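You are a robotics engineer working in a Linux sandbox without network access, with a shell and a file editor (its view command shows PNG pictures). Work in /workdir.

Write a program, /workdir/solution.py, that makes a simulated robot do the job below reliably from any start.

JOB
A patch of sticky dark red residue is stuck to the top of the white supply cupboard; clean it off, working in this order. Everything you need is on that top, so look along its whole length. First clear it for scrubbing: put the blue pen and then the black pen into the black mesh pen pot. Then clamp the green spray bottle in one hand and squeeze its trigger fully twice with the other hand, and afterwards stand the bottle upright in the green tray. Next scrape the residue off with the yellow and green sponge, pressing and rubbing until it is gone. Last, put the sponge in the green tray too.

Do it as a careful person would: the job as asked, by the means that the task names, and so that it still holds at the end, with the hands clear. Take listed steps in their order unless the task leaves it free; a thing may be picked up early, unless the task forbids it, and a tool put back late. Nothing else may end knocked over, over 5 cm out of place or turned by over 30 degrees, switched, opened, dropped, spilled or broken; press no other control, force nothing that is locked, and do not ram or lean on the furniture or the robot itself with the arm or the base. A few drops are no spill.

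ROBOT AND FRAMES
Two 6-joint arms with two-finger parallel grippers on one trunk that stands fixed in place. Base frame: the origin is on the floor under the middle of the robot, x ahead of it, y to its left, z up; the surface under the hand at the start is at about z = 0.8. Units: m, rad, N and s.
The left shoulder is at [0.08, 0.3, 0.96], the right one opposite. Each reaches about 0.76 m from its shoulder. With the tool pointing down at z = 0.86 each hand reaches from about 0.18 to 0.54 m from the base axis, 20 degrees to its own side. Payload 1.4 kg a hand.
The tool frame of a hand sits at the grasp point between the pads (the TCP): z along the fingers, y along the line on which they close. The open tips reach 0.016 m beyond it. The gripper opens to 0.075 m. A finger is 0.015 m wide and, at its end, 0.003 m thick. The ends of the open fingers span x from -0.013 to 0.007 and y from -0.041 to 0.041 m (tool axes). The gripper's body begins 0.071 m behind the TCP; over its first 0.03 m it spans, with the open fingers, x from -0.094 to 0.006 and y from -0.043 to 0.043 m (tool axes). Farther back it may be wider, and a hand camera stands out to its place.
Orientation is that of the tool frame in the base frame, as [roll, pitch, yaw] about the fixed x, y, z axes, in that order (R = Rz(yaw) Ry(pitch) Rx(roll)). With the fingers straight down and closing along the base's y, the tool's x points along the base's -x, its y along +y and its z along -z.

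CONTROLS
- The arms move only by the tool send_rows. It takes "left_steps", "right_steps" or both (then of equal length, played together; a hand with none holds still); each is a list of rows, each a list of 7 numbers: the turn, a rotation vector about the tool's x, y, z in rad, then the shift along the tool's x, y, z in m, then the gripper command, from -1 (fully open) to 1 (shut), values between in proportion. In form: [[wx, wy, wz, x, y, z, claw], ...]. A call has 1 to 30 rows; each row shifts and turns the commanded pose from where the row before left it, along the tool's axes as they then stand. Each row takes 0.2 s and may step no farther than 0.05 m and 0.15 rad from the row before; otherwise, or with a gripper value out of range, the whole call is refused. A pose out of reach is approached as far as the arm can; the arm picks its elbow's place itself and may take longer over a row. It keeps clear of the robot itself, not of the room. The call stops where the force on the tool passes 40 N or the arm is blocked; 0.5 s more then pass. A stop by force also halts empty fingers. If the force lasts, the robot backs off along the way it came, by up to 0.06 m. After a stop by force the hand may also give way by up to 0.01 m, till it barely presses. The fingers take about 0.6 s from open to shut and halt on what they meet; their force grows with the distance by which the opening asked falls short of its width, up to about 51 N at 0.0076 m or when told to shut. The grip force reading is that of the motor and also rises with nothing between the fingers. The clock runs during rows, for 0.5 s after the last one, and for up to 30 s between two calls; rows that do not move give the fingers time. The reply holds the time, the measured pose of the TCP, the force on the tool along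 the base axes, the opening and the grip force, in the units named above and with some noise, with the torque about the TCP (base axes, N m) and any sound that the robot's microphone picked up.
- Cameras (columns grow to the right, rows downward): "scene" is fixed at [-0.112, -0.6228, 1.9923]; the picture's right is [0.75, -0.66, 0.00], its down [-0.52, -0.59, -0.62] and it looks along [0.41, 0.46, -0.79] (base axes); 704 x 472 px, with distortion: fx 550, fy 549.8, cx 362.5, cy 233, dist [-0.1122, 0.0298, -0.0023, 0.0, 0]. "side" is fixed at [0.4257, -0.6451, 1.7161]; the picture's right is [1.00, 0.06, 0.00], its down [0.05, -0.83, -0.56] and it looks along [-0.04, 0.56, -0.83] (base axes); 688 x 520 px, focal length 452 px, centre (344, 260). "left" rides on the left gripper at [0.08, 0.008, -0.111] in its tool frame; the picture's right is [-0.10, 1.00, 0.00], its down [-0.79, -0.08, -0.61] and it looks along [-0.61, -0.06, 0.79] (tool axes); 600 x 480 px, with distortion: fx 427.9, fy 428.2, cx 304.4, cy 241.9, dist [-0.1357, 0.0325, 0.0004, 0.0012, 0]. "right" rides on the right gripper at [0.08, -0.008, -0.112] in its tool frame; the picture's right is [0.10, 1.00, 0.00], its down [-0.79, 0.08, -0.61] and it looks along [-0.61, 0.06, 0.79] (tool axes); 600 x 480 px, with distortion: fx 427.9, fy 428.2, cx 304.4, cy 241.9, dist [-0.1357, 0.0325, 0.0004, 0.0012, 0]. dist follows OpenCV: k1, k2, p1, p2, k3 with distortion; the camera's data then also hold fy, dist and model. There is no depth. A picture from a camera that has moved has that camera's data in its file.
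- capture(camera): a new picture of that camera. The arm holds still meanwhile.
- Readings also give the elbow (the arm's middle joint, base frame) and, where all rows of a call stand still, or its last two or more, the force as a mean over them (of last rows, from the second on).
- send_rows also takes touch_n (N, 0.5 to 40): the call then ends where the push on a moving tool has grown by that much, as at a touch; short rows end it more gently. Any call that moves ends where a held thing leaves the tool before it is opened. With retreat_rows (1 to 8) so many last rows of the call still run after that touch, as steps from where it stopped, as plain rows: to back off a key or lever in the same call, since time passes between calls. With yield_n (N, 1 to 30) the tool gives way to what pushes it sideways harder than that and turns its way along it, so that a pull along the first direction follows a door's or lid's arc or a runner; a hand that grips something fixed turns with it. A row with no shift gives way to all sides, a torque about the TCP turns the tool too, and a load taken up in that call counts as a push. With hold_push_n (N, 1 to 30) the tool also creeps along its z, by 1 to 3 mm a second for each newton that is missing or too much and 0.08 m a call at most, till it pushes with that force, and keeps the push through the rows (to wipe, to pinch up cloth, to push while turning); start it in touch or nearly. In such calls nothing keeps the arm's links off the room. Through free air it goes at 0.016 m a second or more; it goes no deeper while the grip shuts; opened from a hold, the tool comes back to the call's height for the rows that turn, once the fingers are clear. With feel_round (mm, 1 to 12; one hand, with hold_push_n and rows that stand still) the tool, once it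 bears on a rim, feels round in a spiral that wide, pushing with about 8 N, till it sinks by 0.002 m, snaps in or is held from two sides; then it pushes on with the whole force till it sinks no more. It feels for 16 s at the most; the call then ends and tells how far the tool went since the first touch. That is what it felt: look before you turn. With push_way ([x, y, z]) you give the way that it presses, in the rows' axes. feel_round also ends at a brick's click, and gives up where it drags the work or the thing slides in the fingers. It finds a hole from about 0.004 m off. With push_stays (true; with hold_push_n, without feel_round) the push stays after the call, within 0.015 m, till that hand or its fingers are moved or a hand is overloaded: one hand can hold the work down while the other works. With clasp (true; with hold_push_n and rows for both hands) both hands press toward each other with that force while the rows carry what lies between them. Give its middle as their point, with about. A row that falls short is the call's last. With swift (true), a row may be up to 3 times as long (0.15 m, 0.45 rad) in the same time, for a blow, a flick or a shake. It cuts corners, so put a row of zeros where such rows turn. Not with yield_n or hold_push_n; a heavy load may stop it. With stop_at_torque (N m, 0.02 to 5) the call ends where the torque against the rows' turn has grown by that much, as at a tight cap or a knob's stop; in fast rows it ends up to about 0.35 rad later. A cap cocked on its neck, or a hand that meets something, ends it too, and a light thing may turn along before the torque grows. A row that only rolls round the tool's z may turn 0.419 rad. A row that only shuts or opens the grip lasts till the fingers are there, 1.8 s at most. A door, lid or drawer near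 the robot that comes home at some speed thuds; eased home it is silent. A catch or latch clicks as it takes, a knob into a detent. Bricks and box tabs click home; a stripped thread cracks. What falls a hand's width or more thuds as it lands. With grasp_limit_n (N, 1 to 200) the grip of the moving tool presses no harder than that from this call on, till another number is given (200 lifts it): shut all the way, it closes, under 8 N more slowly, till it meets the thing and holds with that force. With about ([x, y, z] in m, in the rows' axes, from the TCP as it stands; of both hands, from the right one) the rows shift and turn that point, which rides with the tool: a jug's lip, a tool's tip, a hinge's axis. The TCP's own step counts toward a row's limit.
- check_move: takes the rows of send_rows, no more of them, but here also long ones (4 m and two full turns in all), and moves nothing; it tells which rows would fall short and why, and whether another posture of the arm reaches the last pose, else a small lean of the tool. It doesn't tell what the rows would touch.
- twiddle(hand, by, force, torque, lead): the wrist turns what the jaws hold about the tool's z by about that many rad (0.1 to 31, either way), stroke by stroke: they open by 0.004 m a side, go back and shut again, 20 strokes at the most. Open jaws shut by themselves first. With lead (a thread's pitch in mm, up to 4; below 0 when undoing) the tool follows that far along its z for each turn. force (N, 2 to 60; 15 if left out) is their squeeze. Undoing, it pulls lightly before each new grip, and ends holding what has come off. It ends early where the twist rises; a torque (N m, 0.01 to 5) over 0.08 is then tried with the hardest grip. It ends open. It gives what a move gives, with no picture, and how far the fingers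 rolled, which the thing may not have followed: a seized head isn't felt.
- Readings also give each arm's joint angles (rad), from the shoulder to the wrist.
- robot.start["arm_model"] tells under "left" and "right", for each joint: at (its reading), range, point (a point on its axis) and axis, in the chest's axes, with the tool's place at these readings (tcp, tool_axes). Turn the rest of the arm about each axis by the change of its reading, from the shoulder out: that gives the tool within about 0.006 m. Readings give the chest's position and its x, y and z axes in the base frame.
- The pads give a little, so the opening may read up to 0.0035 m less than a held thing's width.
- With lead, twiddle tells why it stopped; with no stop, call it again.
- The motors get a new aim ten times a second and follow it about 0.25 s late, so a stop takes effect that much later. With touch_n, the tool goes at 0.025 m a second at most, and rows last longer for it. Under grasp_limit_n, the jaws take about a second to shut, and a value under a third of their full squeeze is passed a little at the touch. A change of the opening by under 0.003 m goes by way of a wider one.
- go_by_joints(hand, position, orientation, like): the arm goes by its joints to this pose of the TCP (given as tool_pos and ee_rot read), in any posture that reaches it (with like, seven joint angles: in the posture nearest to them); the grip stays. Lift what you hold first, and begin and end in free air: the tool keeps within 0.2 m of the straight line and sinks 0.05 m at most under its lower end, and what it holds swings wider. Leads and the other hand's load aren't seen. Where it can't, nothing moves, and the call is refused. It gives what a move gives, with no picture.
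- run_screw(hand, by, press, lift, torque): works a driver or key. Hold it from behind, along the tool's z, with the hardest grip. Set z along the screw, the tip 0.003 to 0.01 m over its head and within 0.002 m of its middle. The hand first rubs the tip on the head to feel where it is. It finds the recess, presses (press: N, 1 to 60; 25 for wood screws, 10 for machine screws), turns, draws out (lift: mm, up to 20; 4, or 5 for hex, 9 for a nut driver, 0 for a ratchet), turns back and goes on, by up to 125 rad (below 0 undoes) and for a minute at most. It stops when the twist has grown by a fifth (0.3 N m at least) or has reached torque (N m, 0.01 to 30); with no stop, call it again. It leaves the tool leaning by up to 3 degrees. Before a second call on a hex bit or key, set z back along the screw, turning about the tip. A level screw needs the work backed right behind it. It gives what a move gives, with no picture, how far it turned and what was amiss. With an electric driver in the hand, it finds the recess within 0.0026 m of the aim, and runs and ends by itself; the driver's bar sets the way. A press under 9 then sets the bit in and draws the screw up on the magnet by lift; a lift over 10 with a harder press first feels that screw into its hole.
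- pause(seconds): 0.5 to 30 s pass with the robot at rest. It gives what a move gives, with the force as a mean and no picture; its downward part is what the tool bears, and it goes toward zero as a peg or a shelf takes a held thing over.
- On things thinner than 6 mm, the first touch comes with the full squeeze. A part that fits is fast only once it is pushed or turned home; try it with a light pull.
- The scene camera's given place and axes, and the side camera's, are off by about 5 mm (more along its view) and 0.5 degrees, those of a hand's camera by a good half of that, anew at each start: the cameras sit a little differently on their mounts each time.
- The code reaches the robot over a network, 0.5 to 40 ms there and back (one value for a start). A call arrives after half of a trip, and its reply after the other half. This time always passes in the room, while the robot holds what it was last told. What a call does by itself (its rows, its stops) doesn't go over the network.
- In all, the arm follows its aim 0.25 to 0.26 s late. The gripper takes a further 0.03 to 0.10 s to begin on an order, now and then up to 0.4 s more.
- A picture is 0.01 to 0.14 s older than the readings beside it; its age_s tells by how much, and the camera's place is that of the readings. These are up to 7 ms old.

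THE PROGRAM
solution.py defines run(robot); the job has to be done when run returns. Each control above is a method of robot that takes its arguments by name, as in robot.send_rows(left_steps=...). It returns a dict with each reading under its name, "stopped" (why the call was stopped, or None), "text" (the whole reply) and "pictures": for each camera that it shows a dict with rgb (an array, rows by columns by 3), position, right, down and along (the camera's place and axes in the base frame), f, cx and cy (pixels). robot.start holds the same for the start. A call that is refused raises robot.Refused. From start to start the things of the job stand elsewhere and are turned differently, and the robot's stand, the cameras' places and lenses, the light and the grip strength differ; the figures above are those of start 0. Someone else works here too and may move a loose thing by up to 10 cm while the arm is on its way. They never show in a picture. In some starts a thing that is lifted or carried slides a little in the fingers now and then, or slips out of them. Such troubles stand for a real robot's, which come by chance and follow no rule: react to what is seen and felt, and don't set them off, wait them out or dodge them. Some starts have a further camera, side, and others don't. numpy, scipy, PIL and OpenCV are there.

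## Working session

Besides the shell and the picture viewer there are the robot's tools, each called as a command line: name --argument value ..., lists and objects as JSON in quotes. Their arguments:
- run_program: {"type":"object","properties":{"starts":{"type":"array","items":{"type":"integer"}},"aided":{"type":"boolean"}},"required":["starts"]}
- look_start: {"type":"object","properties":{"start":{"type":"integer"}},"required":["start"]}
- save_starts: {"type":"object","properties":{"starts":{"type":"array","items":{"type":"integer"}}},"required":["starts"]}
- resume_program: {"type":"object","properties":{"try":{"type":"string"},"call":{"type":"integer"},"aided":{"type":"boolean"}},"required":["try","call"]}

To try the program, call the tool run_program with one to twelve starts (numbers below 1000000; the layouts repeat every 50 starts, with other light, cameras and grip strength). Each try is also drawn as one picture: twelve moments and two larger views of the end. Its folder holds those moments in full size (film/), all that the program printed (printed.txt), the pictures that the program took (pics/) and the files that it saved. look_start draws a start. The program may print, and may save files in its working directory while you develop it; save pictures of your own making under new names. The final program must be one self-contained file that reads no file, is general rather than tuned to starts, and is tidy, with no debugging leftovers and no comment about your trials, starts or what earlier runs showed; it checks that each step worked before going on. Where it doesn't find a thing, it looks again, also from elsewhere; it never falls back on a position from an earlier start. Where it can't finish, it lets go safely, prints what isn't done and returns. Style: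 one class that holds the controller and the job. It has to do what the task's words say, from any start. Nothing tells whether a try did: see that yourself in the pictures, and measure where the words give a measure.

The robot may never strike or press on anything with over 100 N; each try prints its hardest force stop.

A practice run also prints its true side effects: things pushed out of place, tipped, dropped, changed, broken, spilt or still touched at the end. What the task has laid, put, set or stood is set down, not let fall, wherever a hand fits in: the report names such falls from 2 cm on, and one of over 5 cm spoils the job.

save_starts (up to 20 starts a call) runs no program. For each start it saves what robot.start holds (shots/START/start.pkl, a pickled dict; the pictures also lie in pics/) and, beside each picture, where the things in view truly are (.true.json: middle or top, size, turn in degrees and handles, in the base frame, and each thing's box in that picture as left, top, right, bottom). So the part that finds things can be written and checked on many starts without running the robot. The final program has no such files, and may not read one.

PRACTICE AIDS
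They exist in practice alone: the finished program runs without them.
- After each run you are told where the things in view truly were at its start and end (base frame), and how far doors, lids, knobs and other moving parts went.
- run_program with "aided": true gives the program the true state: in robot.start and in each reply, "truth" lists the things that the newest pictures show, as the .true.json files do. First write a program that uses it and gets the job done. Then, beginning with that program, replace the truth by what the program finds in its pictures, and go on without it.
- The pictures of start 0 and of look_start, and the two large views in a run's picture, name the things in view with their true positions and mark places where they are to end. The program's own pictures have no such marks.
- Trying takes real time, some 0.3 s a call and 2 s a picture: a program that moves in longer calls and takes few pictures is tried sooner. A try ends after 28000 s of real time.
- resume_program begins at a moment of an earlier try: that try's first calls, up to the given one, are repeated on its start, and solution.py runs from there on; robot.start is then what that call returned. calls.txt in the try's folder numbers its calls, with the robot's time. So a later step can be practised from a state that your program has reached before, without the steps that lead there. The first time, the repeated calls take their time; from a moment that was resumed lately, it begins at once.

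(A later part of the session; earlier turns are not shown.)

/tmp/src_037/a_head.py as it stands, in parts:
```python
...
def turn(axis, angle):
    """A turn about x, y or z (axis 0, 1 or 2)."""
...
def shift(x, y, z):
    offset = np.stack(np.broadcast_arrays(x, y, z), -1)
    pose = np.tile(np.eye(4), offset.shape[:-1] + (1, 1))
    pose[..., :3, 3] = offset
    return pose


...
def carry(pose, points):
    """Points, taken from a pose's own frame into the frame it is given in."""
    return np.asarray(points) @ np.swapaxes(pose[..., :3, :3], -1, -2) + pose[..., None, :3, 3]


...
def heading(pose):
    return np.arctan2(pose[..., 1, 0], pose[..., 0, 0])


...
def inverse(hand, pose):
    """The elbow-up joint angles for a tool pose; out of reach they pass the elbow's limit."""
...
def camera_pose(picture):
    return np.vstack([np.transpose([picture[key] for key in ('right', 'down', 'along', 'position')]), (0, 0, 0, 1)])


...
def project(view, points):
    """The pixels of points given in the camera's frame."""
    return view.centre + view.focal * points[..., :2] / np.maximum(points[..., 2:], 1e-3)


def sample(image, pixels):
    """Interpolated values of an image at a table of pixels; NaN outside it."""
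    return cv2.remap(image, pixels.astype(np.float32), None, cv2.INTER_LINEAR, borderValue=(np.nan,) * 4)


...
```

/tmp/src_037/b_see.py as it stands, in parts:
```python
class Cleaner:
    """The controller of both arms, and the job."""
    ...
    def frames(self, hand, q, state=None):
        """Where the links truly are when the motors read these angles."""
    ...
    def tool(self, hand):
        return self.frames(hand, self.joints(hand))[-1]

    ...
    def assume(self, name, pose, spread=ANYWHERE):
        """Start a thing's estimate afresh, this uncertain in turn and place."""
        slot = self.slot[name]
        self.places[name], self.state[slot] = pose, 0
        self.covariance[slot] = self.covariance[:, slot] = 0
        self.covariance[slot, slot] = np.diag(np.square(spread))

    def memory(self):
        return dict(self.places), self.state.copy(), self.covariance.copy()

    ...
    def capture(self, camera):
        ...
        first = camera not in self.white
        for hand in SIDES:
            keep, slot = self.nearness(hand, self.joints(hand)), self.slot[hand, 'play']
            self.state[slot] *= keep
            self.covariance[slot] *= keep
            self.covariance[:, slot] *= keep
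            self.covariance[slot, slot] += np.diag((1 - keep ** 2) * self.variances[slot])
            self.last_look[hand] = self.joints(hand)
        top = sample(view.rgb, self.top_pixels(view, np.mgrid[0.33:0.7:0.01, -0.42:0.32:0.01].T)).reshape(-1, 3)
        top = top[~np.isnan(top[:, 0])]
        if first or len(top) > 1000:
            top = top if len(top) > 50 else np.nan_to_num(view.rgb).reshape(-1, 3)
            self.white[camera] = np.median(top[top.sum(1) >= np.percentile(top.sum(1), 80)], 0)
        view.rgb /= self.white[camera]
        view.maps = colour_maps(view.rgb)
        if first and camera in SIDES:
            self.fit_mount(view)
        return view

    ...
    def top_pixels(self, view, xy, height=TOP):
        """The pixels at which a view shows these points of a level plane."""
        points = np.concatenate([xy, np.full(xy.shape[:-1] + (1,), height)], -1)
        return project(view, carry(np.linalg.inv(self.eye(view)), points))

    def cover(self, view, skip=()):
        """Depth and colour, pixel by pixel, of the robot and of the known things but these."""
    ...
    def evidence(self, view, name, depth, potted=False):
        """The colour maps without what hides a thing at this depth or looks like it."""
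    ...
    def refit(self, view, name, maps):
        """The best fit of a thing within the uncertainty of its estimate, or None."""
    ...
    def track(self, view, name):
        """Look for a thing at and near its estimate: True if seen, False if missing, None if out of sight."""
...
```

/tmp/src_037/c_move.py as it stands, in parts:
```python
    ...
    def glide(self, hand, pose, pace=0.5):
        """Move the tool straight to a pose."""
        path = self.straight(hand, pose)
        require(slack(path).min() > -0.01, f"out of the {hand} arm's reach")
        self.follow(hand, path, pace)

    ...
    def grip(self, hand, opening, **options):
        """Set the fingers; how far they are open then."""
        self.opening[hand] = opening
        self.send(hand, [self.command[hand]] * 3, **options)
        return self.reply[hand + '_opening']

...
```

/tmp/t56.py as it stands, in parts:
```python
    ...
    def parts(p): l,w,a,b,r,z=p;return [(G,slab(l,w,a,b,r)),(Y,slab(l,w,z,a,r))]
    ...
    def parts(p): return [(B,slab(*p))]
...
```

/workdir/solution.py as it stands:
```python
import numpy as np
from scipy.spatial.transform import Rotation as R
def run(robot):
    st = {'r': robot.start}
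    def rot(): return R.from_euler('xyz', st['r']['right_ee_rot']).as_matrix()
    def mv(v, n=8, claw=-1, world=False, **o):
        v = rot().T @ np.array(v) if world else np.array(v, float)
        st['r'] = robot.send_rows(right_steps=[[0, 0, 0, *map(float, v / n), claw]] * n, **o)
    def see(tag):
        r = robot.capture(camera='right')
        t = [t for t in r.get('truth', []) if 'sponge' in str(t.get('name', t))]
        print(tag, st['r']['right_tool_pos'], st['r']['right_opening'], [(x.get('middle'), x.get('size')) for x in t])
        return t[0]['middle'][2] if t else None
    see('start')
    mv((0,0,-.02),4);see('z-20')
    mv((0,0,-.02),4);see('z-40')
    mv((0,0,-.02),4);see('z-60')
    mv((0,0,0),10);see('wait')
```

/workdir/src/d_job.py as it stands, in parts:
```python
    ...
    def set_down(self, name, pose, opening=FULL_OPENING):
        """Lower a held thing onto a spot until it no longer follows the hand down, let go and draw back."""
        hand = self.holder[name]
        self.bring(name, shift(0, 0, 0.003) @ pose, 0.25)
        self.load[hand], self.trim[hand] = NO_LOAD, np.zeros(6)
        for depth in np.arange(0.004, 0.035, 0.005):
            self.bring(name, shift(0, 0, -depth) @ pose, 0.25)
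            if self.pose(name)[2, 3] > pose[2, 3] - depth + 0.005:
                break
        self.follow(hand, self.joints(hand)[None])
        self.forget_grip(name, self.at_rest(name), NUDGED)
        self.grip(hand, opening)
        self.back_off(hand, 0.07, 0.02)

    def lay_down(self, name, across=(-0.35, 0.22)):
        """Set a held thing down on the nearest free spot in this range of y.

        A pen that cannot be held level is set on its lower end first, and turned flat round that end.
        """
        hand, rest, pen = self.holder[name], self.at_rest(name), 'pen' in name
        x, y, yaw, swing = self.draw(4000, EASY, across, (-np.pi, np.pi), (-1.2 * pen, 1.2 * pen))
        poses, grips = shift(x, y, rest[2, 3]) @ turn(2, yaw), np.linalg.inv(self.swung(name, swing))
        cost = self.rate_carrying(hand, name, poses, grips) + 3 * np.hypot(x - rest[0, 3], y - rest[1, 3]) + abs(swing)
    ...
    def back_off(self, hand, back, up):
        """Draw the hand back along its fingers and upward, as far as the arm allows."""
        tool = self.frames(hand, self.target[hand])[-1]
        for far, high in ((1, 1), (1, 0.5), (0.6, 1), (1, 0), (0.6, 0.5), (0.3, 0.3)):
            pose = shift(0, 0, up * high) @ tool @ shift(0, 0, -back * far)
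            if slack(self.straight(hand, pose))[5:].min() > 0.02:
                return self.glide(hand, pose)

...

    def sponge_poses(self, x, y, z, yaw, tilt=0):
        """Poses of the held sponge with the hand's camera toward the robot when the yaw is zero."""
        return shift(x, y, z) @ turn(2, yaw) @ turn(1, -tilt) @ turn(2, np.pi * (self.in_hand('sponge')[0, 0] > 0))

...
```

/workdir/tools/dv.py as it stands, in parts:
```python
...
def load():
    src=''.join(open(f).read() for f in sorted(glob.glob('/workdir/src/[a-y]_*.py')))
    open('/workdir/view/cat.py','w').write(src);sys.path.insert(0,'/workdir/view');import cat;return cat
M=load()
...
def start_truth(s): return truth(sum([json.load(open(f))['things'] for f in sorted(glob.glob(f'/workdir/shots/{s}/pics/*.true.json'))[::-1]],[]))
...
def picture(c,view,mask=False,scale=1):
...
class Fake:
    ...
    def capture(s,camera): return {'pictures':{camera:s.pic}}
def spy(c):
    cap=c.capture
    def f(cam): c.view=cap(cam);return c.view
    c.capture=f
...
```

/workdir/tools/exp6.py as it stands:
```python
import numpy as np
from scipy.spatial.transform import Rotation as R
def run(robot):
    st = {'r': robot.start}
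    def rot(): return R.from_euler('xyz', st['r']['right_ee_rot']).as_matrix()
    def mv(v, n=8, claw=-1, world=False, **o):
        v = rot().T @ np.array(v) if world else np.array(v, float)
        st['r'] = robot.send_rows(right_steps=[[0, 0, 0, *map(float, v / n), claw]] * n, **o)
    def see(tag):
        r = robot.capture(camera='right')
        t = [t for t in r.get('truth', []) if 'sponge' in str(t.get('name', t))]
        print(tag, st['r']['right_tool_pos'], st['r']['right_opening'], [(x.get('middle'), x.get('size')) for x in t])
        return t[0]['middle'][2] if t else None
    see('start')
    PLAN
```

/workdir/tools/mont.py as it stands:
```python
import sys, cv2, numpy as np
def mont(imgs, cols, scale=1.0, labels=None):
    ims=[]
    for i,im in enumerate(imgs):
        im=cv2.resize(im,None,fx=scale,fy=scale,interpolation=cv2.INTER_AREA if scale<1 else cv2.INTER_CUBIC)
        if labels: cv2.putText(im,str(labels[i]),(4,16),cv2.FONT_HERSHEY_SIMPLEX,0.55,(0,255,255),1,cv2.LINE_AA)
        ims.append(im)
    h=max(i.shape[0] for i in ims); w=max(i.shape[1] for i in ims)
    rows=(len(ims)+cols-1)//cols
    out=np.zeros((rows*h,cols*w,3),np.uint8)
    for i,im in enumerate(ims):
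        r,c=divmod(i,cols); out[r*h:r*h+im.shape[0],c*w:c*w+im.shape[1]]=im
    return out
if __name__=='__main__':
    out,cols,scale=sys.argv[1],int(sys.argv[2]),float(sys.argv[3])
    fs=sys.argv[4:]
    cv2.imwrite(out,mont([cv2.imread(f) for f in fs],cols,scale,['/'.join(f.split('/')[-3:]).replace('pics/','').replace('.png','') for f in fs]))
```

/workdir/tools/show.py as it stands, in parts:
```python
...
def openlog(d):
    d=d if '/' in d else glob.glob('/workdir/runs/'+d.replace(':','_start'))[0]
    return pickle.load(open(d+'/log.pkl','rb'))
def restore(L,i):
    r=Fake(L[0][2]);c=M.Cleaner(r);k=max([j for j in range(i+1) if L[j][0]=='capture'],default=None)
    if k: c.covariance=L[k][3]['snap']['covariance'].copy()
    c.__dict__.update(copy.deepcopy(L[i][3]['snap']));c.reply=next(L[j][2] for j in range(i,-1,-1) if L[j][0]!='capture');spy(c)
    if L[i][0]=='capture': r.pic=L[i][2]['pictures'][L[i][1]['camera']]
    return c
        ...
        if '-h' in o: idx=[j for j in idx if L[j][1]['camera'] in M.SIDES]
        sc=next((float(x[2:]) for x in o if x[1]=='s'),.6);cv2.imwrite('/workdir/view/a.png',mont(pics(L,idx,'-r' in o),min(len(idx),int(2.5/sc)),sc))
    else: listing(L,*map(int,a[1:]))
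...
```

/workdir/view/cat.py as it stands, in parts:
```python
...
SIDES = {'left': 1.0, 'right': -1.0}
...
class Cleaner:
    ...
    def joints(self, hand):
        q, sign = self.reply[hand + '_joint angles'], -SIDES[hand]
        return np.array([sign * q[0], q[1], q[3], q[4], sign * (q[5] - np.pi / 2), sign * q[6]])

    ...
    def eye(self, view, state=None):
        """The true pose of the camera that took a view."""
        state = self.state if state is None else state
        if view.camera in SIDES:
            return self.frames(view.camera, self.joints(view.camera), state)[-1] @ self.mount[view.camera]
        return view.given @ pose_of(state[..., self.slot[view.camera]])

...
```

resume_program --try "038_start36" --call 267 --aided true

```text
start 36: the program crashed; ended at 490 s after 1 calls; force stops 0; side effects: none; picture: runs/042_start36/film.png
truly, at the start (base frame, m): pen middle [0.351, 0.296, 0.805], turned -156.0 degrees; pen pot middle [0.515, 0.249, 0.849], turned -102.0 degrees; pen middle [0.378, 0.068, 0.805], turned -115.0 degrees; small spray bottle middle [0.398, -0.05, 0.912], turned -180.0 degrees; small spray bottle trigger middle [0.429, -0.05, 0.98], turned to -0.0 degrees (shut 0.0, open 20.0); returns tray top [0.57, -0.01, 0.803], turned 0.0 degrees; sponge middle [0.432, -0.331, 0.816]; returns tray middle [0.57, -0.01, 0.825], turned 180.0 degrees; whiteboard wiper middle [0.57, -0.35, 0.814], turned -180.0 degrees; packed tray middle [0.426, 0.55, 0.755], turned -90.0 degrees; right supply cupboard door middle [0.275, -0.249, 0.541], turned to 0.0 degrees (shut 0.0, open 108.0); left supply cupboard door middle [0.275, 0.149, 0.541], turned to 0.0 degrees (shut 0.0, open 108.0)
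truly, at the end (base frame, m): pen middle [0.52, 0.244, 0.863], turned 168.0 degrees; pen pot middle [0.515, 0.249, 0.849], turned -102.0 degrees; pen middle [0.522, 0.257, 0.864], turned 166.0 degrees; small spray bottle middle [0.563, 0.059, 0.915], turned -146.0 degrees; small spray bottle trigger middle [0.588, 0.076, 0.983], turned to -0.0 degrees (shut 0.0, open 20.0); sponge middle [0.578, -0.049, 0.819]; returns tray middle [0.57, -0.01, 0.825], turned 180.0 degrees; whiteboard wiper middle [0.57, -0.35, 0.814], turned -180.0 degrees
truly, parts that move: small spray bottle trigger turns from 0 (shut) to 20 (open) degrees: -0 at the start, -0 to -0 on the way, -0 at the end; right supply cupboard door turns from 0 (shut) to 108 (open) degrees: 0 at the start, 0 to 0 on the way, 0 at the end; left supply cupboard door turns from 0 (shut) to 108 (open) degrees: 0 at the start, 0 to 0 on the way, 0 at the end
start [0.5741, -0.0539, 0.8346] 0.0748 [(None, None)]
Traceback (most recent call last):
  File "solution.py", line 14, in run
    see('start')
    ~~~^^^^^^^^^
  File "solution.py", line 13, in see
    return t[0]['middle'][2] if t else None
           ~~~~^^^^^^^^^^
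KeyError: 'middle'
```

```bash
cd /workdir && python3 - <<'EOF'
import glob,json
f=sorted(glob.glob('shots/*/*.true.json')+glob.glob('shots/*/pics/*.true.json'))[0]
print([t for t in json.load(open(f)) if 'sponge' in str(t)] if isinstance(json.load(open(f)),list) else open(f).read()[:1500])
EOF
grep -n "def versus" -A14 tools/dv.py
```

```text
{"time_s": 0.0, "things": [{"name": "pen", "centre": [0.406, 0.206, 0.805], "size": [0.142, 0.012, 0.01], "yaw": 28.0, "tilt": 0, "foot_top_z": [0.8, 0.81], "box": [4, 46, 218, 257]}, {"name": "pen pot", "centre": [0.664, 0.173, 0.849], "size": [0.08, 0.08, 0.098], "yaw": 0.0, "tilt": 0, "foot_top_z": [0.8, 0.898], "box": [211, 407, 243, 434]}, {"name": "pen", "centre": [0.372, 0.027, 0.805], "size": [0.142, 0.012, 0.01], "yaw": 56.0, "tilt": 0, "foot_top_z": [0.8, 0.81]}, {"name": "small spray bottle", "centre": [0.448, -0.1, 0.912], "size": [0.099, 0.052, 0.225], "yaw": -180.0, "tilt": 0, "foot_top_z": [0.8, 1.025]}, {"name": "small spray bottle trigger", "centre": [0.479, -0.1, 0.98], "handles": [[0.486, -0.1, 0.975]], "moves": "turns", "axis": [0.0, 1.0, 0.0], "pivot": [0.475, -0.1, 1.003], "now": -0.0, "shut_open": [0.0, 20.0]}, {"name": "returns tray", "top": [0.624, -0.085, 0.803], "size": [0.188, 0.248], "yaw": 2.0}, {"name": "sponge", "centre": [0.427, -0.447, 0.816], "corners": [[0.386, -0.482, 0.803], [0.444, -0.498, 0.817], [0.468, -0.412, 0.829], [0.41, -0.396, 0.803]], "top_z": 0.832}, {"name": "returns tray", "centre": [0.624, -0.085, 0.825], "size": [0.2, 0.26, 0.05], "yaw": -178.0, "tilt": 0, "foot_top_z": [0.8, 0.85], "box": [-12, 343, 101, 496]}, {"name": "packed tray", "centre": [0.476, 0.5, 0.755], "size": [0.2, 0.26, 0.05], "yaw": -90.0, "tilt": 0, "foot_top_z": [0.73, 0.78], "box": [439, -17, 624, 330]}, {"name":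 "whiteboard wiper", "centre": [0.62, -0.
57:def versus(c,things,names=None):
58-    out=[]
59-    for n in M.THINGS:
60-        if n not in c.places or (names is not None and n not in names): continue
61-        P=c.pose(n);p=M.carry(P,[MID[n]])[0];ts=[t for t in things if 'centre' in t and (NAMES.get(t['name'])==n or t['name']=='pen'==n[-3:])]
62-        if not ts: continue
63-        t=min(ts,key=lambda t:np.linalg.norm(t['centre']-p));e=1e3*(p-t['centre'])
64-        tilt=np.degrees(np.arcsin(abs(P[2,0])) if 'pen' in n else np.arccos(min(1,P[2,2])))
65-        out.append('%s%s %.0f %.0f %.0f'%(n[:3],'*'*(n in c.holder),*e)+(' t%.0f/%s'%(tilt,t.get('tilt','')) if tilt>2 or t.get('tilt',0)>2 else ''))
66-    return ' | '.join(out)
```

```bash
cd /workdir && sed -i "s/(x.get('middle'), x.get('size'))/x.get('centre')/; s/t\[0\]\['middle'\]/t[0]['centre']/" tools/exp6.py && cat > tools/mk6.py <<'EOF'
import sys
open('/workdir/solution.py','w').write(open('/workdir/tools/exp6.py').read().replace("PLAN",sys.stdin.read().strip().replace('\n','\n    ')))
EOF
python3 tools/mk6.py <<'EOF'
mv((0,0,-.02),4);see('z-20')
mv((0,0,-.02),4);see('z-40')
mv((0,0,-.02),4);see('z-60')
mv((0,0,0),10);see('wait')
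mv((0,0,.05),8);see('down again')
mv((0,-.012,0),3);see('y-12')
mv((0,0,-.05),8);see('up')
mv((0,.012,.05),8);see('down again')
mv((0,.012,0),3);see('y+12')
mv((0,0,-.05),8);see('up')
EOF
```

```text
(no output)
```

resume_program --try "038_start36" --call 267 --aided true

```text
start 36: the program ran to its end; ended at 507 s after 21 calls; force stops 0; side effects: none; picture: runs/043_start36/film.png
truly, at the start (base frame, m): pen middle [0.351, 0.296, 0.805], turned -156.0 degrees; pen pot middle [0.515, 0.249, 0.849], turned -102.0 degrees; pen middle [0.378, 0.068, 0.805], turned -115.0 degrees; small spray bottle middle [0.398, -0.05, 0.912], turned -180.0 degrees; small spray bottle trigger middle [0.429, -0.05, 0.98], turned to -0.0 degrees (shut 0.0, open 20.0); returns tray top [0.57, -0.01, 0.803], turned 0.0 degrees; sponge middle [0.432, -0.331, 0.816]; returns tray middle [0.57, -0.01, 0.825], turned 180.0 degrees; whiteboard wiper middle [0.57, -0.35, 0.814], turned -180.0 degrees; packed tray middle [0.426, 0.55, 0.755], turned -90.0 degrees; right supply cupboard door middle [0.275, -0.249, 0.541], turned to 0.0 degrees (shut 0.0, open 108.0); left supply cupboard door middle [0.275, 0.149, 0.541], turned to 0.0 degrees (shut 0.0, open 108.0)
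truly, at the end (base frame, m): pen middle [0.52, 0.244, 0.863], turned 168.0 degrees; pen pot middle [0.515, 0.249, 0.849], turned -102.0 degrees; pen middle [0.522, 0.257, 0.864], turned 166.0 degrees; small spray bottle middle [0.563, 0.059, 0.915], turned -146.0 degrees; small spray bottle trigger middle [0.588, 0.076, 0.983], turned to -0.0 degrees (shut 0.0, open 20.0); sponge middle [0.569, -0.05, 0.819]; returns tray middle [0.57, -0.01, 0.825], turned 180.0 degrees; whiteboard wiper middle [0.57, -0.35, 0.814], turned -180.0 degrees
truly, parts that move: small spray bottle trigger turns from 0 (shut) to 20 (open) degrees: -0 at the start, -0 to -0 on the way, -0 at the end; right supply cupboard door turns from 0 (shut) to 108 (open) degrees: 0 at the start, 0 to 0 on the way, 0 at the end; left supply cupboard door turns from 0 (shut) to 108 (open) degrees: 0 at the start, 0 to 0 on the way, 0 at the end
start [0.5741, -0.0539, 0.8346] 0.0748 [[0.578, -0.049, 0.819]]
z-20 [0.5684, -0.0596, 0.8423] 0.0748 [[0.578, -0.049, 0.819]]
z-40 [0.5617, -0.0687, 0.8585] 0.0748 [[0.575, -0.053, 0.823]]
z-60 [0.556, -0.078, 0.875] 0.0748 [[0.573, -0.065, 0.833]]
wait [0.5557, -0.0783, 0.8745] 0.0748 [[0.573, -0.065, 0.833]]
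down again [0.5686, -0.0588, 0.8449] 0.0748 [[0.579, -0.051, 0.819]]
y-12 [0.5802, -0.0588, 0.8462] 0.0748 [[0.579, -0.051, 0.819]]
up [0.5668, -0.0846, 0.8768] 0.0748 [[0.579, -0.051, 0.819]]
down again [0.5689, -0.0588, 0.8446] 0.0748 [[0.579, -0.051, 0.819]]
y+12 [0.5646, -0.0536, 0.8379] 0.0748 [[0.575, -0.049, 0.819]]
up [0.5473, -0.073, 0.876] 0.0748 [[0.569, -0.05, 0.819]]
```

save_starts --starts '[36]'

```text
shots/36: start.pkl, pics/000_scene.true.json, pics/000_right.true.json, pics/000_left.true.json, pics/000_side.true.json
```

```bash
cd /workdir && cp /tmp/final_038.py solution.py && sed -n 1,56p tools/dv.py; cat tools/x_res.py tools/x_a.py; ls runs/043_start36/pics | grep png | tr '\n' ' '
```

```text
"""offline helpers"""
import sys,pickle,json,time,glob,os;sys.path.insert(0,'/workdir/tools')
import numpy as np,cv2
from mont import mont
np.set_printoptions(precision=3,suppress=True,linewidth=200)
def load():
    src=''.join(open(f).read() for f in sorted(glob.glob('/workdir/src/[a-y]_*.py')))
    open('/workdir/view/cat.py','w').write(src);sys.path.insert(0,'/workdir/view');import cat;return cat
M=load()
def truth(things):
    d={};pens=[]
    for t in things:
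        n=t['name']
        if 'top' in t: continue
        if n=='pen':
            if not any(np.allclose(t['centre'],p[:3,3]) for p in pens): pens.append(M.shift(*t['centre'])@M.turn(2,np.radians(t['yaw'])))
        k={'returns tray':'tray','small spray bottle':'bottle','whiteboard wiper':'wiper','pen pot':'pot'}.get(n)
        if k: d[k]=M.shift(*t['centre'][:2],t['foot_top_z'][0])@M.turn(2,np.radians(t['yaw']+180*(k=='bottle')))@M.shift(-.0085*(k=='bottle'),0,0)
        if n=='sponge':
            c=np.array(t['corners']);a,b=c[1]-c[0],c[2]-c[1];a=a if np.linalg.norm(a[:2])>np.linalg.norm(b[:2]) else b
            d['sponge']=M.shift(*t['centre'][:2],t['centre'][2]-.016)@M.turn(2,np.arctan2(a[1],a[0]))
    d['pens']=pens;return d
def start_truth(s): return truth(sum([json.load(open(f))['things'] for f in sorted(glob.glob(f'/workdir/shots/{s}/pics/*.true.json'))[::-1]],[]))
def errors(c,T):
    out=[]
    for n in M.THINGS:
        if n not in c.places: out.append(f'{n[:5]} ----');continue
        p=c.pose(n);t=T.get(n) if 'pen' not in n else min(T['pens'],key=lambda t:np.linalg.norm(t[:3,3]-p[:3,3]),default=None)
        if t is None: out.append(f'{n[:5]} ??');continue
        if n=='black pen': t=t@M.shift(-.004,0,0)
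        a=np.degrees(M.heading(p)-M.heading(t));per=360 if n in('bottle','blue pen') else 180;a=0 if n=='pot' else (a+per/2)%per-per/2
        out.append('%s %3.0f %3.0f %3.0f°'%(n[:5],*(1e3*(p-t)[:2,3]),a))
    return ' | '.join(out)
def picture(c,view,mask=False,scale=1):
    im=np.clip(np.nan_to_num(view.rgb[...,::-1])**.8*200,0,255).astype('uint8');im=cv2.resize(im,None,fx=scale,fy=scale,interpolation=cv2.INTER_CUBIC)
    def dots(parts,pose,maps):
        rim=M.outline(view,parts,pose,3)
        if not rim.count: return
        u=np.clip(0.0006*view.focal/np.linalg.norm(M.carry(pose,parts[0][1]).mean(0)),1,2.5);off,vis=M.edges(view,maps,rim,3,u);off=off/u
        for p,o,v in zip(rim.pixels,off,vis):
            if np.abs(p).max()<3000: cv2.circle(im,tuple(np.rint(((p+.5)*scale-.5)*8).astype(int)),5,(160,160,160) if not v else (255,255,0) if abs(o)<1.5 else (0,0,255) if np.isnan(o) else (255,0,255),-1,cv2.LINE_AA,3)
    for n in c.places:
        T=np.linalg.inv(c.eye(view))@c.pose(n);dots(M.THINGS[n].parts,T,c.evidence(view,n,np.linalg.norm(M.carry(T,M.THINGS[n].parts[0][1]).mean(0))))
    if view.camera in M.SIDES: dots(M.gripper(c.reply[view.camera+'_opening']).parts,np.linalg.inv(c.mount[view.camera]),view.maps)
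    if mask:
        d=cv2.resize(c.cover(view)[0],im.shape[1::-1],interpolation=cv2.INTER_NEAREST)<50;e=cv2.morphologyEx(d.astype('uint8'),cv2.MORPH_GRADIENT,np.ones((2,2)))>0;im[e]=(0,255,255)
    return im
class Fake:
    def __init__(s,start): s.start=start;s.pic=None
    def capture(s,camera): return {'pictures':{camera:s.pic}}
def spy(c):
    cap=c.capture
    def f(cam): c.view=cap(cam);return c.view
    c.capture=f
NAMES={'returns tray':'tray','small spray bottle':'bottle','whiteboard wiper':'wiper','pen pot':'pot','sponge':'sponge'}
MID={'tray':(0,0,.025),'bottle':(.0085,0,.1125),'wiper':(0,0,.014),'pot':(0,0,.049),'sponge':(0,0,.016),'blue pen':(0,0,0),'black pen':(0,0,0)}
def _loop(c, first, last=7):
    steps = [c.get_ready, lambda: c.stow_pen('blue pen'), lambda: c.stow_pen('black pen'), c.squeeze, c.stow_bottle, c.scrub, c.stow_sponge][first:last]
    while steps and c.failures < TRIES:
        if c.attempt(steps[0]): steps, c.failures, c.tried = steps[1:], 0, []
        else:
            c.failures += 1
            if not c.attempt(c.recover): c.attempt(c.recover)
    print('left', len(steps)); c.glance()
def _loop(c, first, last=7):
    steps = [c.get_ready, lambda: c.stow_pen('blue pen'), lambda: c.stow_pen('black pen'), c.squeeze, c.stow_bottle, c.scrub, c.stow_sponge][first:last]
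    while steps and c.failures < TRIES:
        if c.attempt(steps[0]): steps, c.failures, c.tried = steps[1:], 0, []
        else:
            c.failures += 1
            if not c.attempt(c.recover): c.attempt(c.recover)
    print('left', len(steps)); c.glance()
RESUME=('033_start72',25)
def _main(c):
    name='blue pen'
    c.back_off('left',0,0.1)
    for limit in (3,2,1):
        c.grip('left',0,grasp_limit_n=limit)
        c.send('left',[shift(0,0,z)@c.command['left'] for z in (0.03,0,0.03,0,0)])
        c.grip('left',0,grasp_limit_n=25)
        before=c.in_hand(name)
        c.attempt(lambda:c.check_pen(name))
        if abs(c.in_hand(name)[2,0])>.6: break
    c.failures=2
    _loop(c,1,2)
309_right.png 311_right.png 313_right.png 315_right.png 317_right.png 319_right.png 321_right.png 323_right.png 325_right.png 327_right.png 329_right.png 
```

```bash
cd /workdir && cat > /tmp/t70.py <<'EOF'
import sys;sys.path.insert(0,'/workdir/tools')
from dv import *
import copy
S=pickle.load(open('shots/36/start.pkl','rb'));T=start_truth(36)
def pic(f):
    d=json.load(open(f[:-4]+'.json'));d['rgb']=cv2.imread(f)[...,::-1];return d
r=Fake(S);c=M.Cleaner(r);spy(c);mount0=dict(c.mount)
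def setq(h,q):
    s=-M.SIDES[h];c.reply=dict(c.reply);c.reply[h+'_joint angles']=[s*q[0],q[1],0,q[2],q[3],s*q[4]+np.pi/2,s*q[5]];c.target[h]=q
def at(f):
    r.pic=pic(f);h=f.split('_')[-1][:-4]
    if h in M.SIDES: setq(h,M.inverse(h,M.camera_pose(r.pic)@np.linalg.inv(mount0[h])))
    return h
setq('left',M.PARKED);
for n in ('tray','wiper','pot'): c.assume(n,T[n],M.NUDGED)
c.assume('sponge',T['sponge'],M.NUDGED)
for f in sorted(glob.glob('runs/038_start36/pics/01*_right.png'))+['runs/038_start36/pics/%d_right.png'%k for k in (177,180,182,185)]:
    h=at(f);v=c.capture(h);print(f[-13:],[(n,c.track(v,n)) for n in list(c.places)])
c.assume('bottle',M.shift(.57,.064,.803)@M.turn(2,np.radians(34)),M.NUDGED)
h=at('runs/043_start36/pics/309_right.png');best=None
c.assume('sponge',M.shift(.578,-.049,.803)@M.turn(2,M.heading(c.tool('right'))),M.NUDGED)
ims=[]
for f in ['runs/040_start36/pics/310_right.png']+sorted(glob.glob('runs/043_start36/pics/*_right.png')):
    d=copy.copy(c);d.places,d.state,d.covariance=c.memory();d.last_look=dict(c.last_look)
    h=at(f);d.reply=c.reply;v=M.Cleaner.capture(d,h)
    for n in ('tray','bottle'): d.track(v,n)
    pose=np.linalg.inv(d.eye(v))@d.pose('sponge');maps=d.evidence(v,'sponge',np.linalg.norm(pose[:3,3]));fit=d.refit(v,'sponge',maps)
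    t=d.track(v,'sponge');print(f[5:8],f[-13:],t,fit and 'sup %.2f rough %.2f seen %.2f surprise %.1f'%(fit.support,fit.rough,fit.seen,fit.surprise),d.pose('sponge')[:3,3])
    im=picture(d,v);cv2.putText(im,f[-13:-10]+' '+str(t),(5,470),0,.9,(0,255,255),2);ims.append(im)
cv2.imwrite('view/a.png',mont(ims,4,.75))
EOF
OMP_NUM_THREADS=1 python3 /tmp/t70.py
```

```text
013_right.png [('tray', True), ('wiper', True), ('pot', None), ('sponge', True)]
177_right.png [('tray', True), ('wiper', True), ('pot', None), ('sponge', True)]
180_right.png [('tray', True), ('wiper', True), ('pot', None), ('sponge', True)]
182_right.png [('tray', True), ('wiper', True), ('pot', None), ('sponge', True)]
185_right.png [('tray', True), ('wiper', True), ('pot', None), ('sponge', True)]
040 310_right.png None sup 0.47 rough 0.53 seen 0.39 surprise 5.4 [ 0.578 -0.049  0.803]
043 309_right.png True sup 0.75 rough 0.86 seen 0.36 surprise 25.8 [ 0.576 -0.05   0.803]
043 311_right.png None sup 0.48 rough 0.51 seen 0.39 surprise 7.4 [ 0.578 -0.049  0.803]
043 313_right.png True sup 0.68 rough 0.76 seen 0.33 surprise 1.1 [ 0.578 -0.038  0.803]
043 315_right.png True sup 0.71 rough 0.81 seen 0.34 surprise 1.7 [ 0.59  -0.036  0.803]
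043 317_right.png True sup 0.71 rough 0.82 seen 0.34 surprise 1.6 [ 0.589 -0.035  0.803]
043 319_right.png None sup 0.46 rough 0.48 seen 0.38 surprise 6.6 [ 0.578 -0.049  0.803]
043 321_right.png None sup 0.41 rough 0.41 seen 0.36 surprise 5.7 [ 0.578 -0.049  0.803]
043 323_right.png True sup 0.55 rough 0.65 seen 0.32 surprise 0.1 [ 0.578 -0.049  0.803]
043 325_right.png True sup 0.55 rough 0.57 seen 0.36 surprise 6.8 [ 0.603 -0.022  0.803]
043 327_right.png None sup 0.35 rough 0.39 seen 0.35 surprise 16.1 [ 0.578 -0.049  0.803]
043 329_right.png True sup 0.73 rough 0.93 seen 0.32 surprise 2.3 [ 0.57  -0.046  0.803]
```

View /workdir/view/a.png

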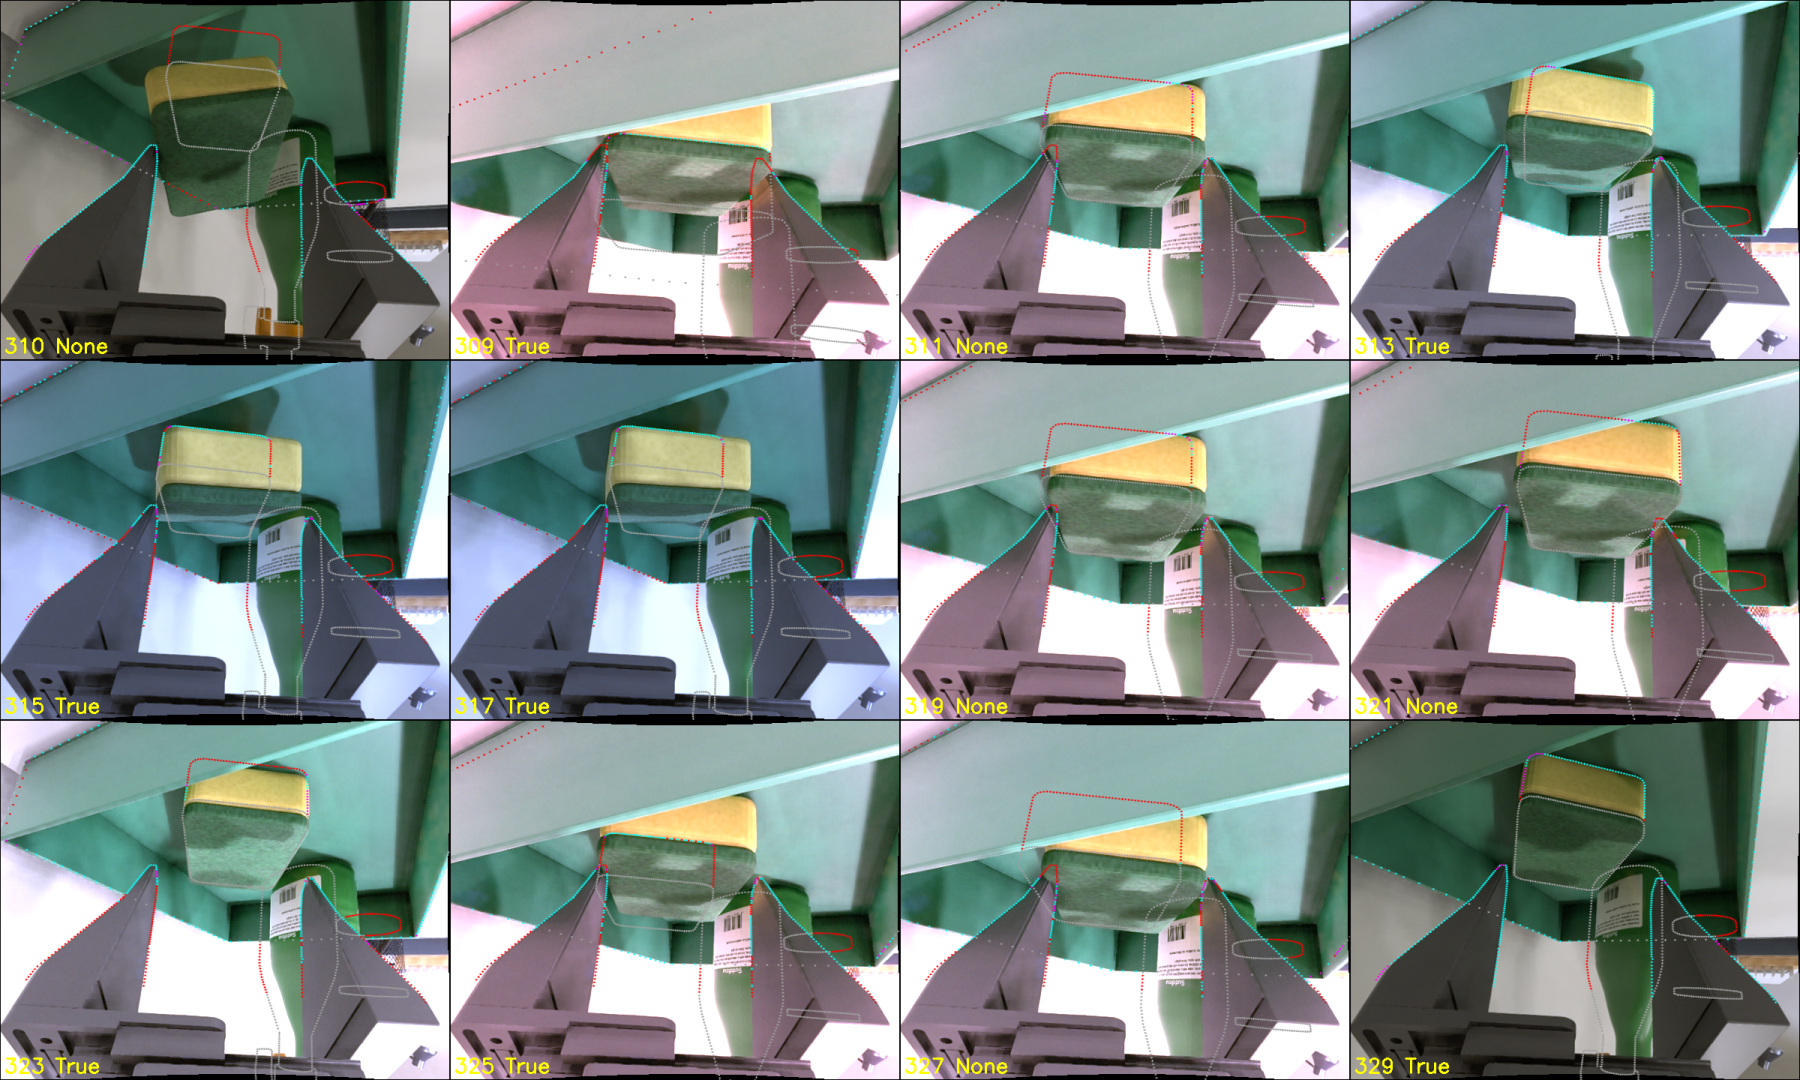

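```bash
cd /workdir && cat > /tmp/t71.py <<'EOF'
import sys;sys.path.insert(0,'/workdir/tools')
from show import *
rows=[]
for d in sys.argv[1:]:
    L=openlog(d);W={}
    for i,(n,kw,rep,note) in enumerate(L):
        if n!='capture': continue
        c=restore(L,i);cam=kw['camera'];v=c.capture(cam)
        px=c.top_pixels(v,np.mgrid[0.33:0.7:0.01,-0.42:0.32:0.01].T)
        inview=(~np.isnan(M.sample(v.rgb,px)[...,0]));bare=(M.sample(c.cover(v)[0],px)>50)&inview
        W.setdefault(cam,[]).append((i,inview.sum(),bare.sum(),c.white[cam].copy(),note['fn']))
    for cam,w in W.items():
        med=np.median([x[3] for x in w],0)
        for i,a,b,wh,fn in w:
            l=np.log(wh/med);rows.append((d,cam,i,a,b,np.ptp(l),l.mean(),[f for f in fn if f not in('g','capture','look')][:2]))
up=[r for r in rows if r[3]>1000]
print(len(rows),len(up),'bare pct',np.percentile([r[4] for r in up],[0,1,5,10,25,50]))
for r in sorted(up,key=lambda r:-r[5])[:8]: print(r[:5],'chroma %.2f level %.2f'%r[5:7],r[7])
print()
for r in sorted(up,key=lambda r:r[6])[:8]: print(r[:5],'chroma %.2f level %.2f'%r[5:7],r[7])
print()
for r in sorted(up,key=lambda r:r[4])[:8]: print(r[:5],'chroma %.2f level %.2f'%r[5:7],r[7])
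EOF
OMP_NUM_THREADS=1 timeout 550 python3 /tmp/t71.py 037:118 037:100 037:101 037:103 037:104 037:105 037:106 037:107 037:108 037:109 037:110 037:111 033:68 033:74 033:75
```

```text
932 565 bare pct [ 180.    255.48  340.4   425.    722.   1136.  ]
('037:118', 'scene', 200, np.int64(2738), np.int64(1134)) chroma 0.06 level 0.24 ['find_residue', 'scrub']
('037:118', 'scene', 180, np.int64(2738), np.int64(1150)) chroma 0.06 level 0.21 ['glance', 'stow_bottle']
('037:105', 'scene', 138, np.int64(2738), np.int64(1219)) chroma 0.04 level 0.04 ['glance', 'stand_bottle']
('037:118', 'scene', 188, np.int64(2738), np.int64(1223)) chroma 0.04 level 0.08 ['glance', 'stand_bottle']
('037:111', 'right', 320, np.int64(2135), np.int64(782)) chroma 0.04 level 0.19 ['inspect', 'survey']
('033:75', 'left', 78, np.int64(1442), np.int64(333)) chroma 0.03 level -0.05 ['check', 'reach_for']
('037:103', 'left', 32, np.int64(2045), np.int64(378)) chroma 0.03 level -0.09 ['check', 'reach_for']
('037:108', 'left', 74, np.int64(1820), np.int64(1349)) chroma 0.03 level 0.07 ['inspect', 'survey']

('033:75', 'left', 81, np.int64(1456), np.int64(235)) chroma 0.02 level -0.31 ['lift_pen', 'take_pen']
('037:101', 'left', 70, np.int64(1524), np.int64(180)) chroma 0.02 level -0.28 ['inspect', 'stow_pen']
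('033:75', 'left', 96, np.int64(1268), np.int64(303)) chroma 0.01 level -0.21 ['check', 'reach_for']
('037:107', 'right', 10, np.int64(2652), np.int64(1136)) chroma 0.01 level -0.20 ['inspect', 'survey']
('037:109', 'left', 252, np.int64(2098), np.int64(918)) chroma 0.02 level -0.19 ['inspect', 'marks']
('033:75', 'left', 94, np.int64(1612), np.int64(353)) chroma 0.01 level -0.19 ['check', 'reach_for']
('037:118', 'right', 210, np.int64(1956), np.int64(591)) chroma 0.02 level -0.18 ['check', 'reach_for']
('037:109', 'left', 187, np.int64(1297), np.int64(833)) chroma 0.03 level -0.18 ['inspect', 'marks']

('037:101', 'left', 70, np.int64(1524), np.int64(180)) chroma 0.02 level -0.28 ['inspect', 'stow_pen']
('037:105', 'left', 52, np.int64(1071), np.int64(186)) chroma 0.01 level -0.07 ['check', 'reach_for']
('037:108', 'left', 71, np.int64(1720), np.int64(205)) chroma 0.02 level -0.16 ['inspect', 'stow_pen']
('037:110', 'left', 45, np.int64(1281), np.int64(230)) chroma 0.01 level -0.11 ['check', 'reach_for']
('033:75', 'left', 81, np.int64(1456), np.int64(235)) chroma 0.02 level -0.31 ['lift_pen', 'take_pen']
('037:103', 'left', 101, np.int64(1574), np.int64(251)) chroma 0.01 level 0.20 ['inspect', 'stow_pen']
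('037:104', 'left', 67, np.int64(1058), np.int64(258)) chroma 0.01 level -0.09 ['check', 'reach_for']
('037:105', 'left', 48, np.int64(1146), np.int64(260)) chroma 0.01 level 0.02 ['check', 'reach_for']
```

```bash
cd /workdir && python3 - <<'EOF'
def edit(p,*pairs):
    s=open(p).read()
    for a,b in pairs:
        assert s.count(a)==1,(a,s.count(a))
        s=s.replace(a,b)
    open(p,'w').write(s)
edit('src/b_see.py',
("""        top = sample(view.rgb, self.top_pixels(view, np.mgrid[0.33:0.7:0.01, -0.42:0.32:0.01].T)).reshape(-1, 3)
        top = top[~np.isnan(top[:, 0])]
        if first or len(top) > 1000:
""","""        pixels = self.top_pixels(view, np.mgrid[0.33:0.7:0.01, -0.42:0.32:0.01].T)
        top = sample(view.rgb, pixels).reshape(-1, 3)
        top = top[~np.isnan(top[:, 0])]
        if first or (len(top) > 1000 and (sample(self.cover(view)[0], pixels) > 50).sum() > 200):
"""))
edit('src/d_job.py',
("""        self.grip(hand, opening)
        self.back_off(hand, 0.07, 0.02)

    def lay_down(""","""        self.grip(hand, opening)
        down = self.frames(hand, self.target[hand])[-1]
        self.back_off(hand, 0.07, 0.02)
        for aside in (0.009, -0.009, 0.013, -0.013):
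            if name != 'sponge' or not self.sponge_clings(hand):
                break
            self.glide(hand, down, 0.3)
            self.glide(hand, down @ shift(0, aside, 0), 0.3)
            self.back_off(hand, 0.07, 0.02)

    def lay_down("""),
("""        \"\"\"Lower a held thing onto a spot until it no longer follows the hand down, let go and draw back.\"\"\"
""","""        \"\"\"Lower a held thing onto a spot until it no longer follows the hand down, let go and draw back.

        The sponge may cling to a finger; then it is lowered again and the hand moved aside to free it.
        \"\"\"
"""),
("""    def sponge_poses(""","""    def sponge_clings(self, hand):
        \"\"\"Whether the sponge has come up with the open hand, which makes it look too wide for its place.\"\"\"
        view = self.capture(hand)
        place = project(view, carry(np.linalg.inv(self.eye(view)) @ self.pose('sponge'), THINGS['sponge'].parts[1][1]))
        patches = cv2.connectedComponentsWithStats((view.maps[YELLOW] > 0.5).astype(np.uint8))[2][1:]
        note('clings', patches[:, 2].max(initial=0) / np.ptp(place[:, 0]))
        return patches[:, 2].max(initial=0) > 1.13 * np.ptp(place[:, 0])

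    def sponge_poses("""))
EOF
python3 - <<'EOF'
s=open('/tmp/t70.py').read()
s=s[:s.index('ims=[]')]+'''
ims=[];M.note=lambda *a:print(a,end=' ')
for f in ['runs/040_start36/pics/310_right.png']+sorted(glob.glob('runs/043_start36/pics/*_right.png')):
    d=copy.copy(c);d.places,d.state,d.covariance=c.memory();d.last_look=dict(c.last_look);d.white=dict(c.white);del d.capture;spy(d)
    h=at(f);d.reply=c.reply;t=d.sponge_clings(h);v=d.view
    px=d.top_pixels(v,np.mgrid[0.33:0.7:0.01,-0.42:0.32:0.01].T)
    print(f[-13:],t,'bare',(M.sample(d.cover(v)[0],px)>50).sum(),d.white[h])
    im=picture(d,v);im[v.maps[M.YELLOW]>.5]=(0,128,255);cv2.putText(im,f[-13:-10]+' '+str(t),(5,470),0,.9,(0,255,255),2);ims.append(im)
cv2.imwrite('view/a.png',mont(ims,4,.6))
'''
open('/tmp/t72.py','w').write(s)
EOF
OMP_NUM_THREADS=1 python3 /tmp/t72.py | tail -12
```

```text
('clings', np.float64(1.292282453950495)) 310_right.png True bare 152 [119.882 108.934  83.684]
('clings', np.float64(0.8974788969870013)) 309_right.png False bare 2 [119.882 108.934  83.684]
('clings', np.float64(1.0034508949410712)) 311_right.png False bare 3 [119.882 108.934  83.684]
('clings', np.float64(1.0592595034060401)) 313_right.png False bare 25 [119.882 108.934  83.684]
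('clings', np.float64(1.1736914478717975)) 315_right.png True bare 77 [119.882 108.934  83.684]
('clings', np.float64(1.1751879730896235)) 317_right.png True bare 80 [119.882 108.934  83.684]
('clings', np.float64(1.0003746783658753)) 319_right.png False bare 2 [119.882 108.934  83.684]
('clings', np.float64(1.0151618595619352)) 321_right.png False bare 2 [119.882 108.934  83.684]
('clings', np.float64(1.0143232056626819)) 323_right.png False bare 40 [119.882 108.934  83.684]
('clings', np.float64(1.0042168147309811)) 325_right.png False bare 3 [119.882 108.934  83.684]
('clings', np.float64(0.9950782352684081)) 327_right.png False bare 1 [119.882 108.934  83.684]
('clings', np.float64(1.0024617662005457)) 329_right.png False bare 131 [119.882 108.934  83.684]
```

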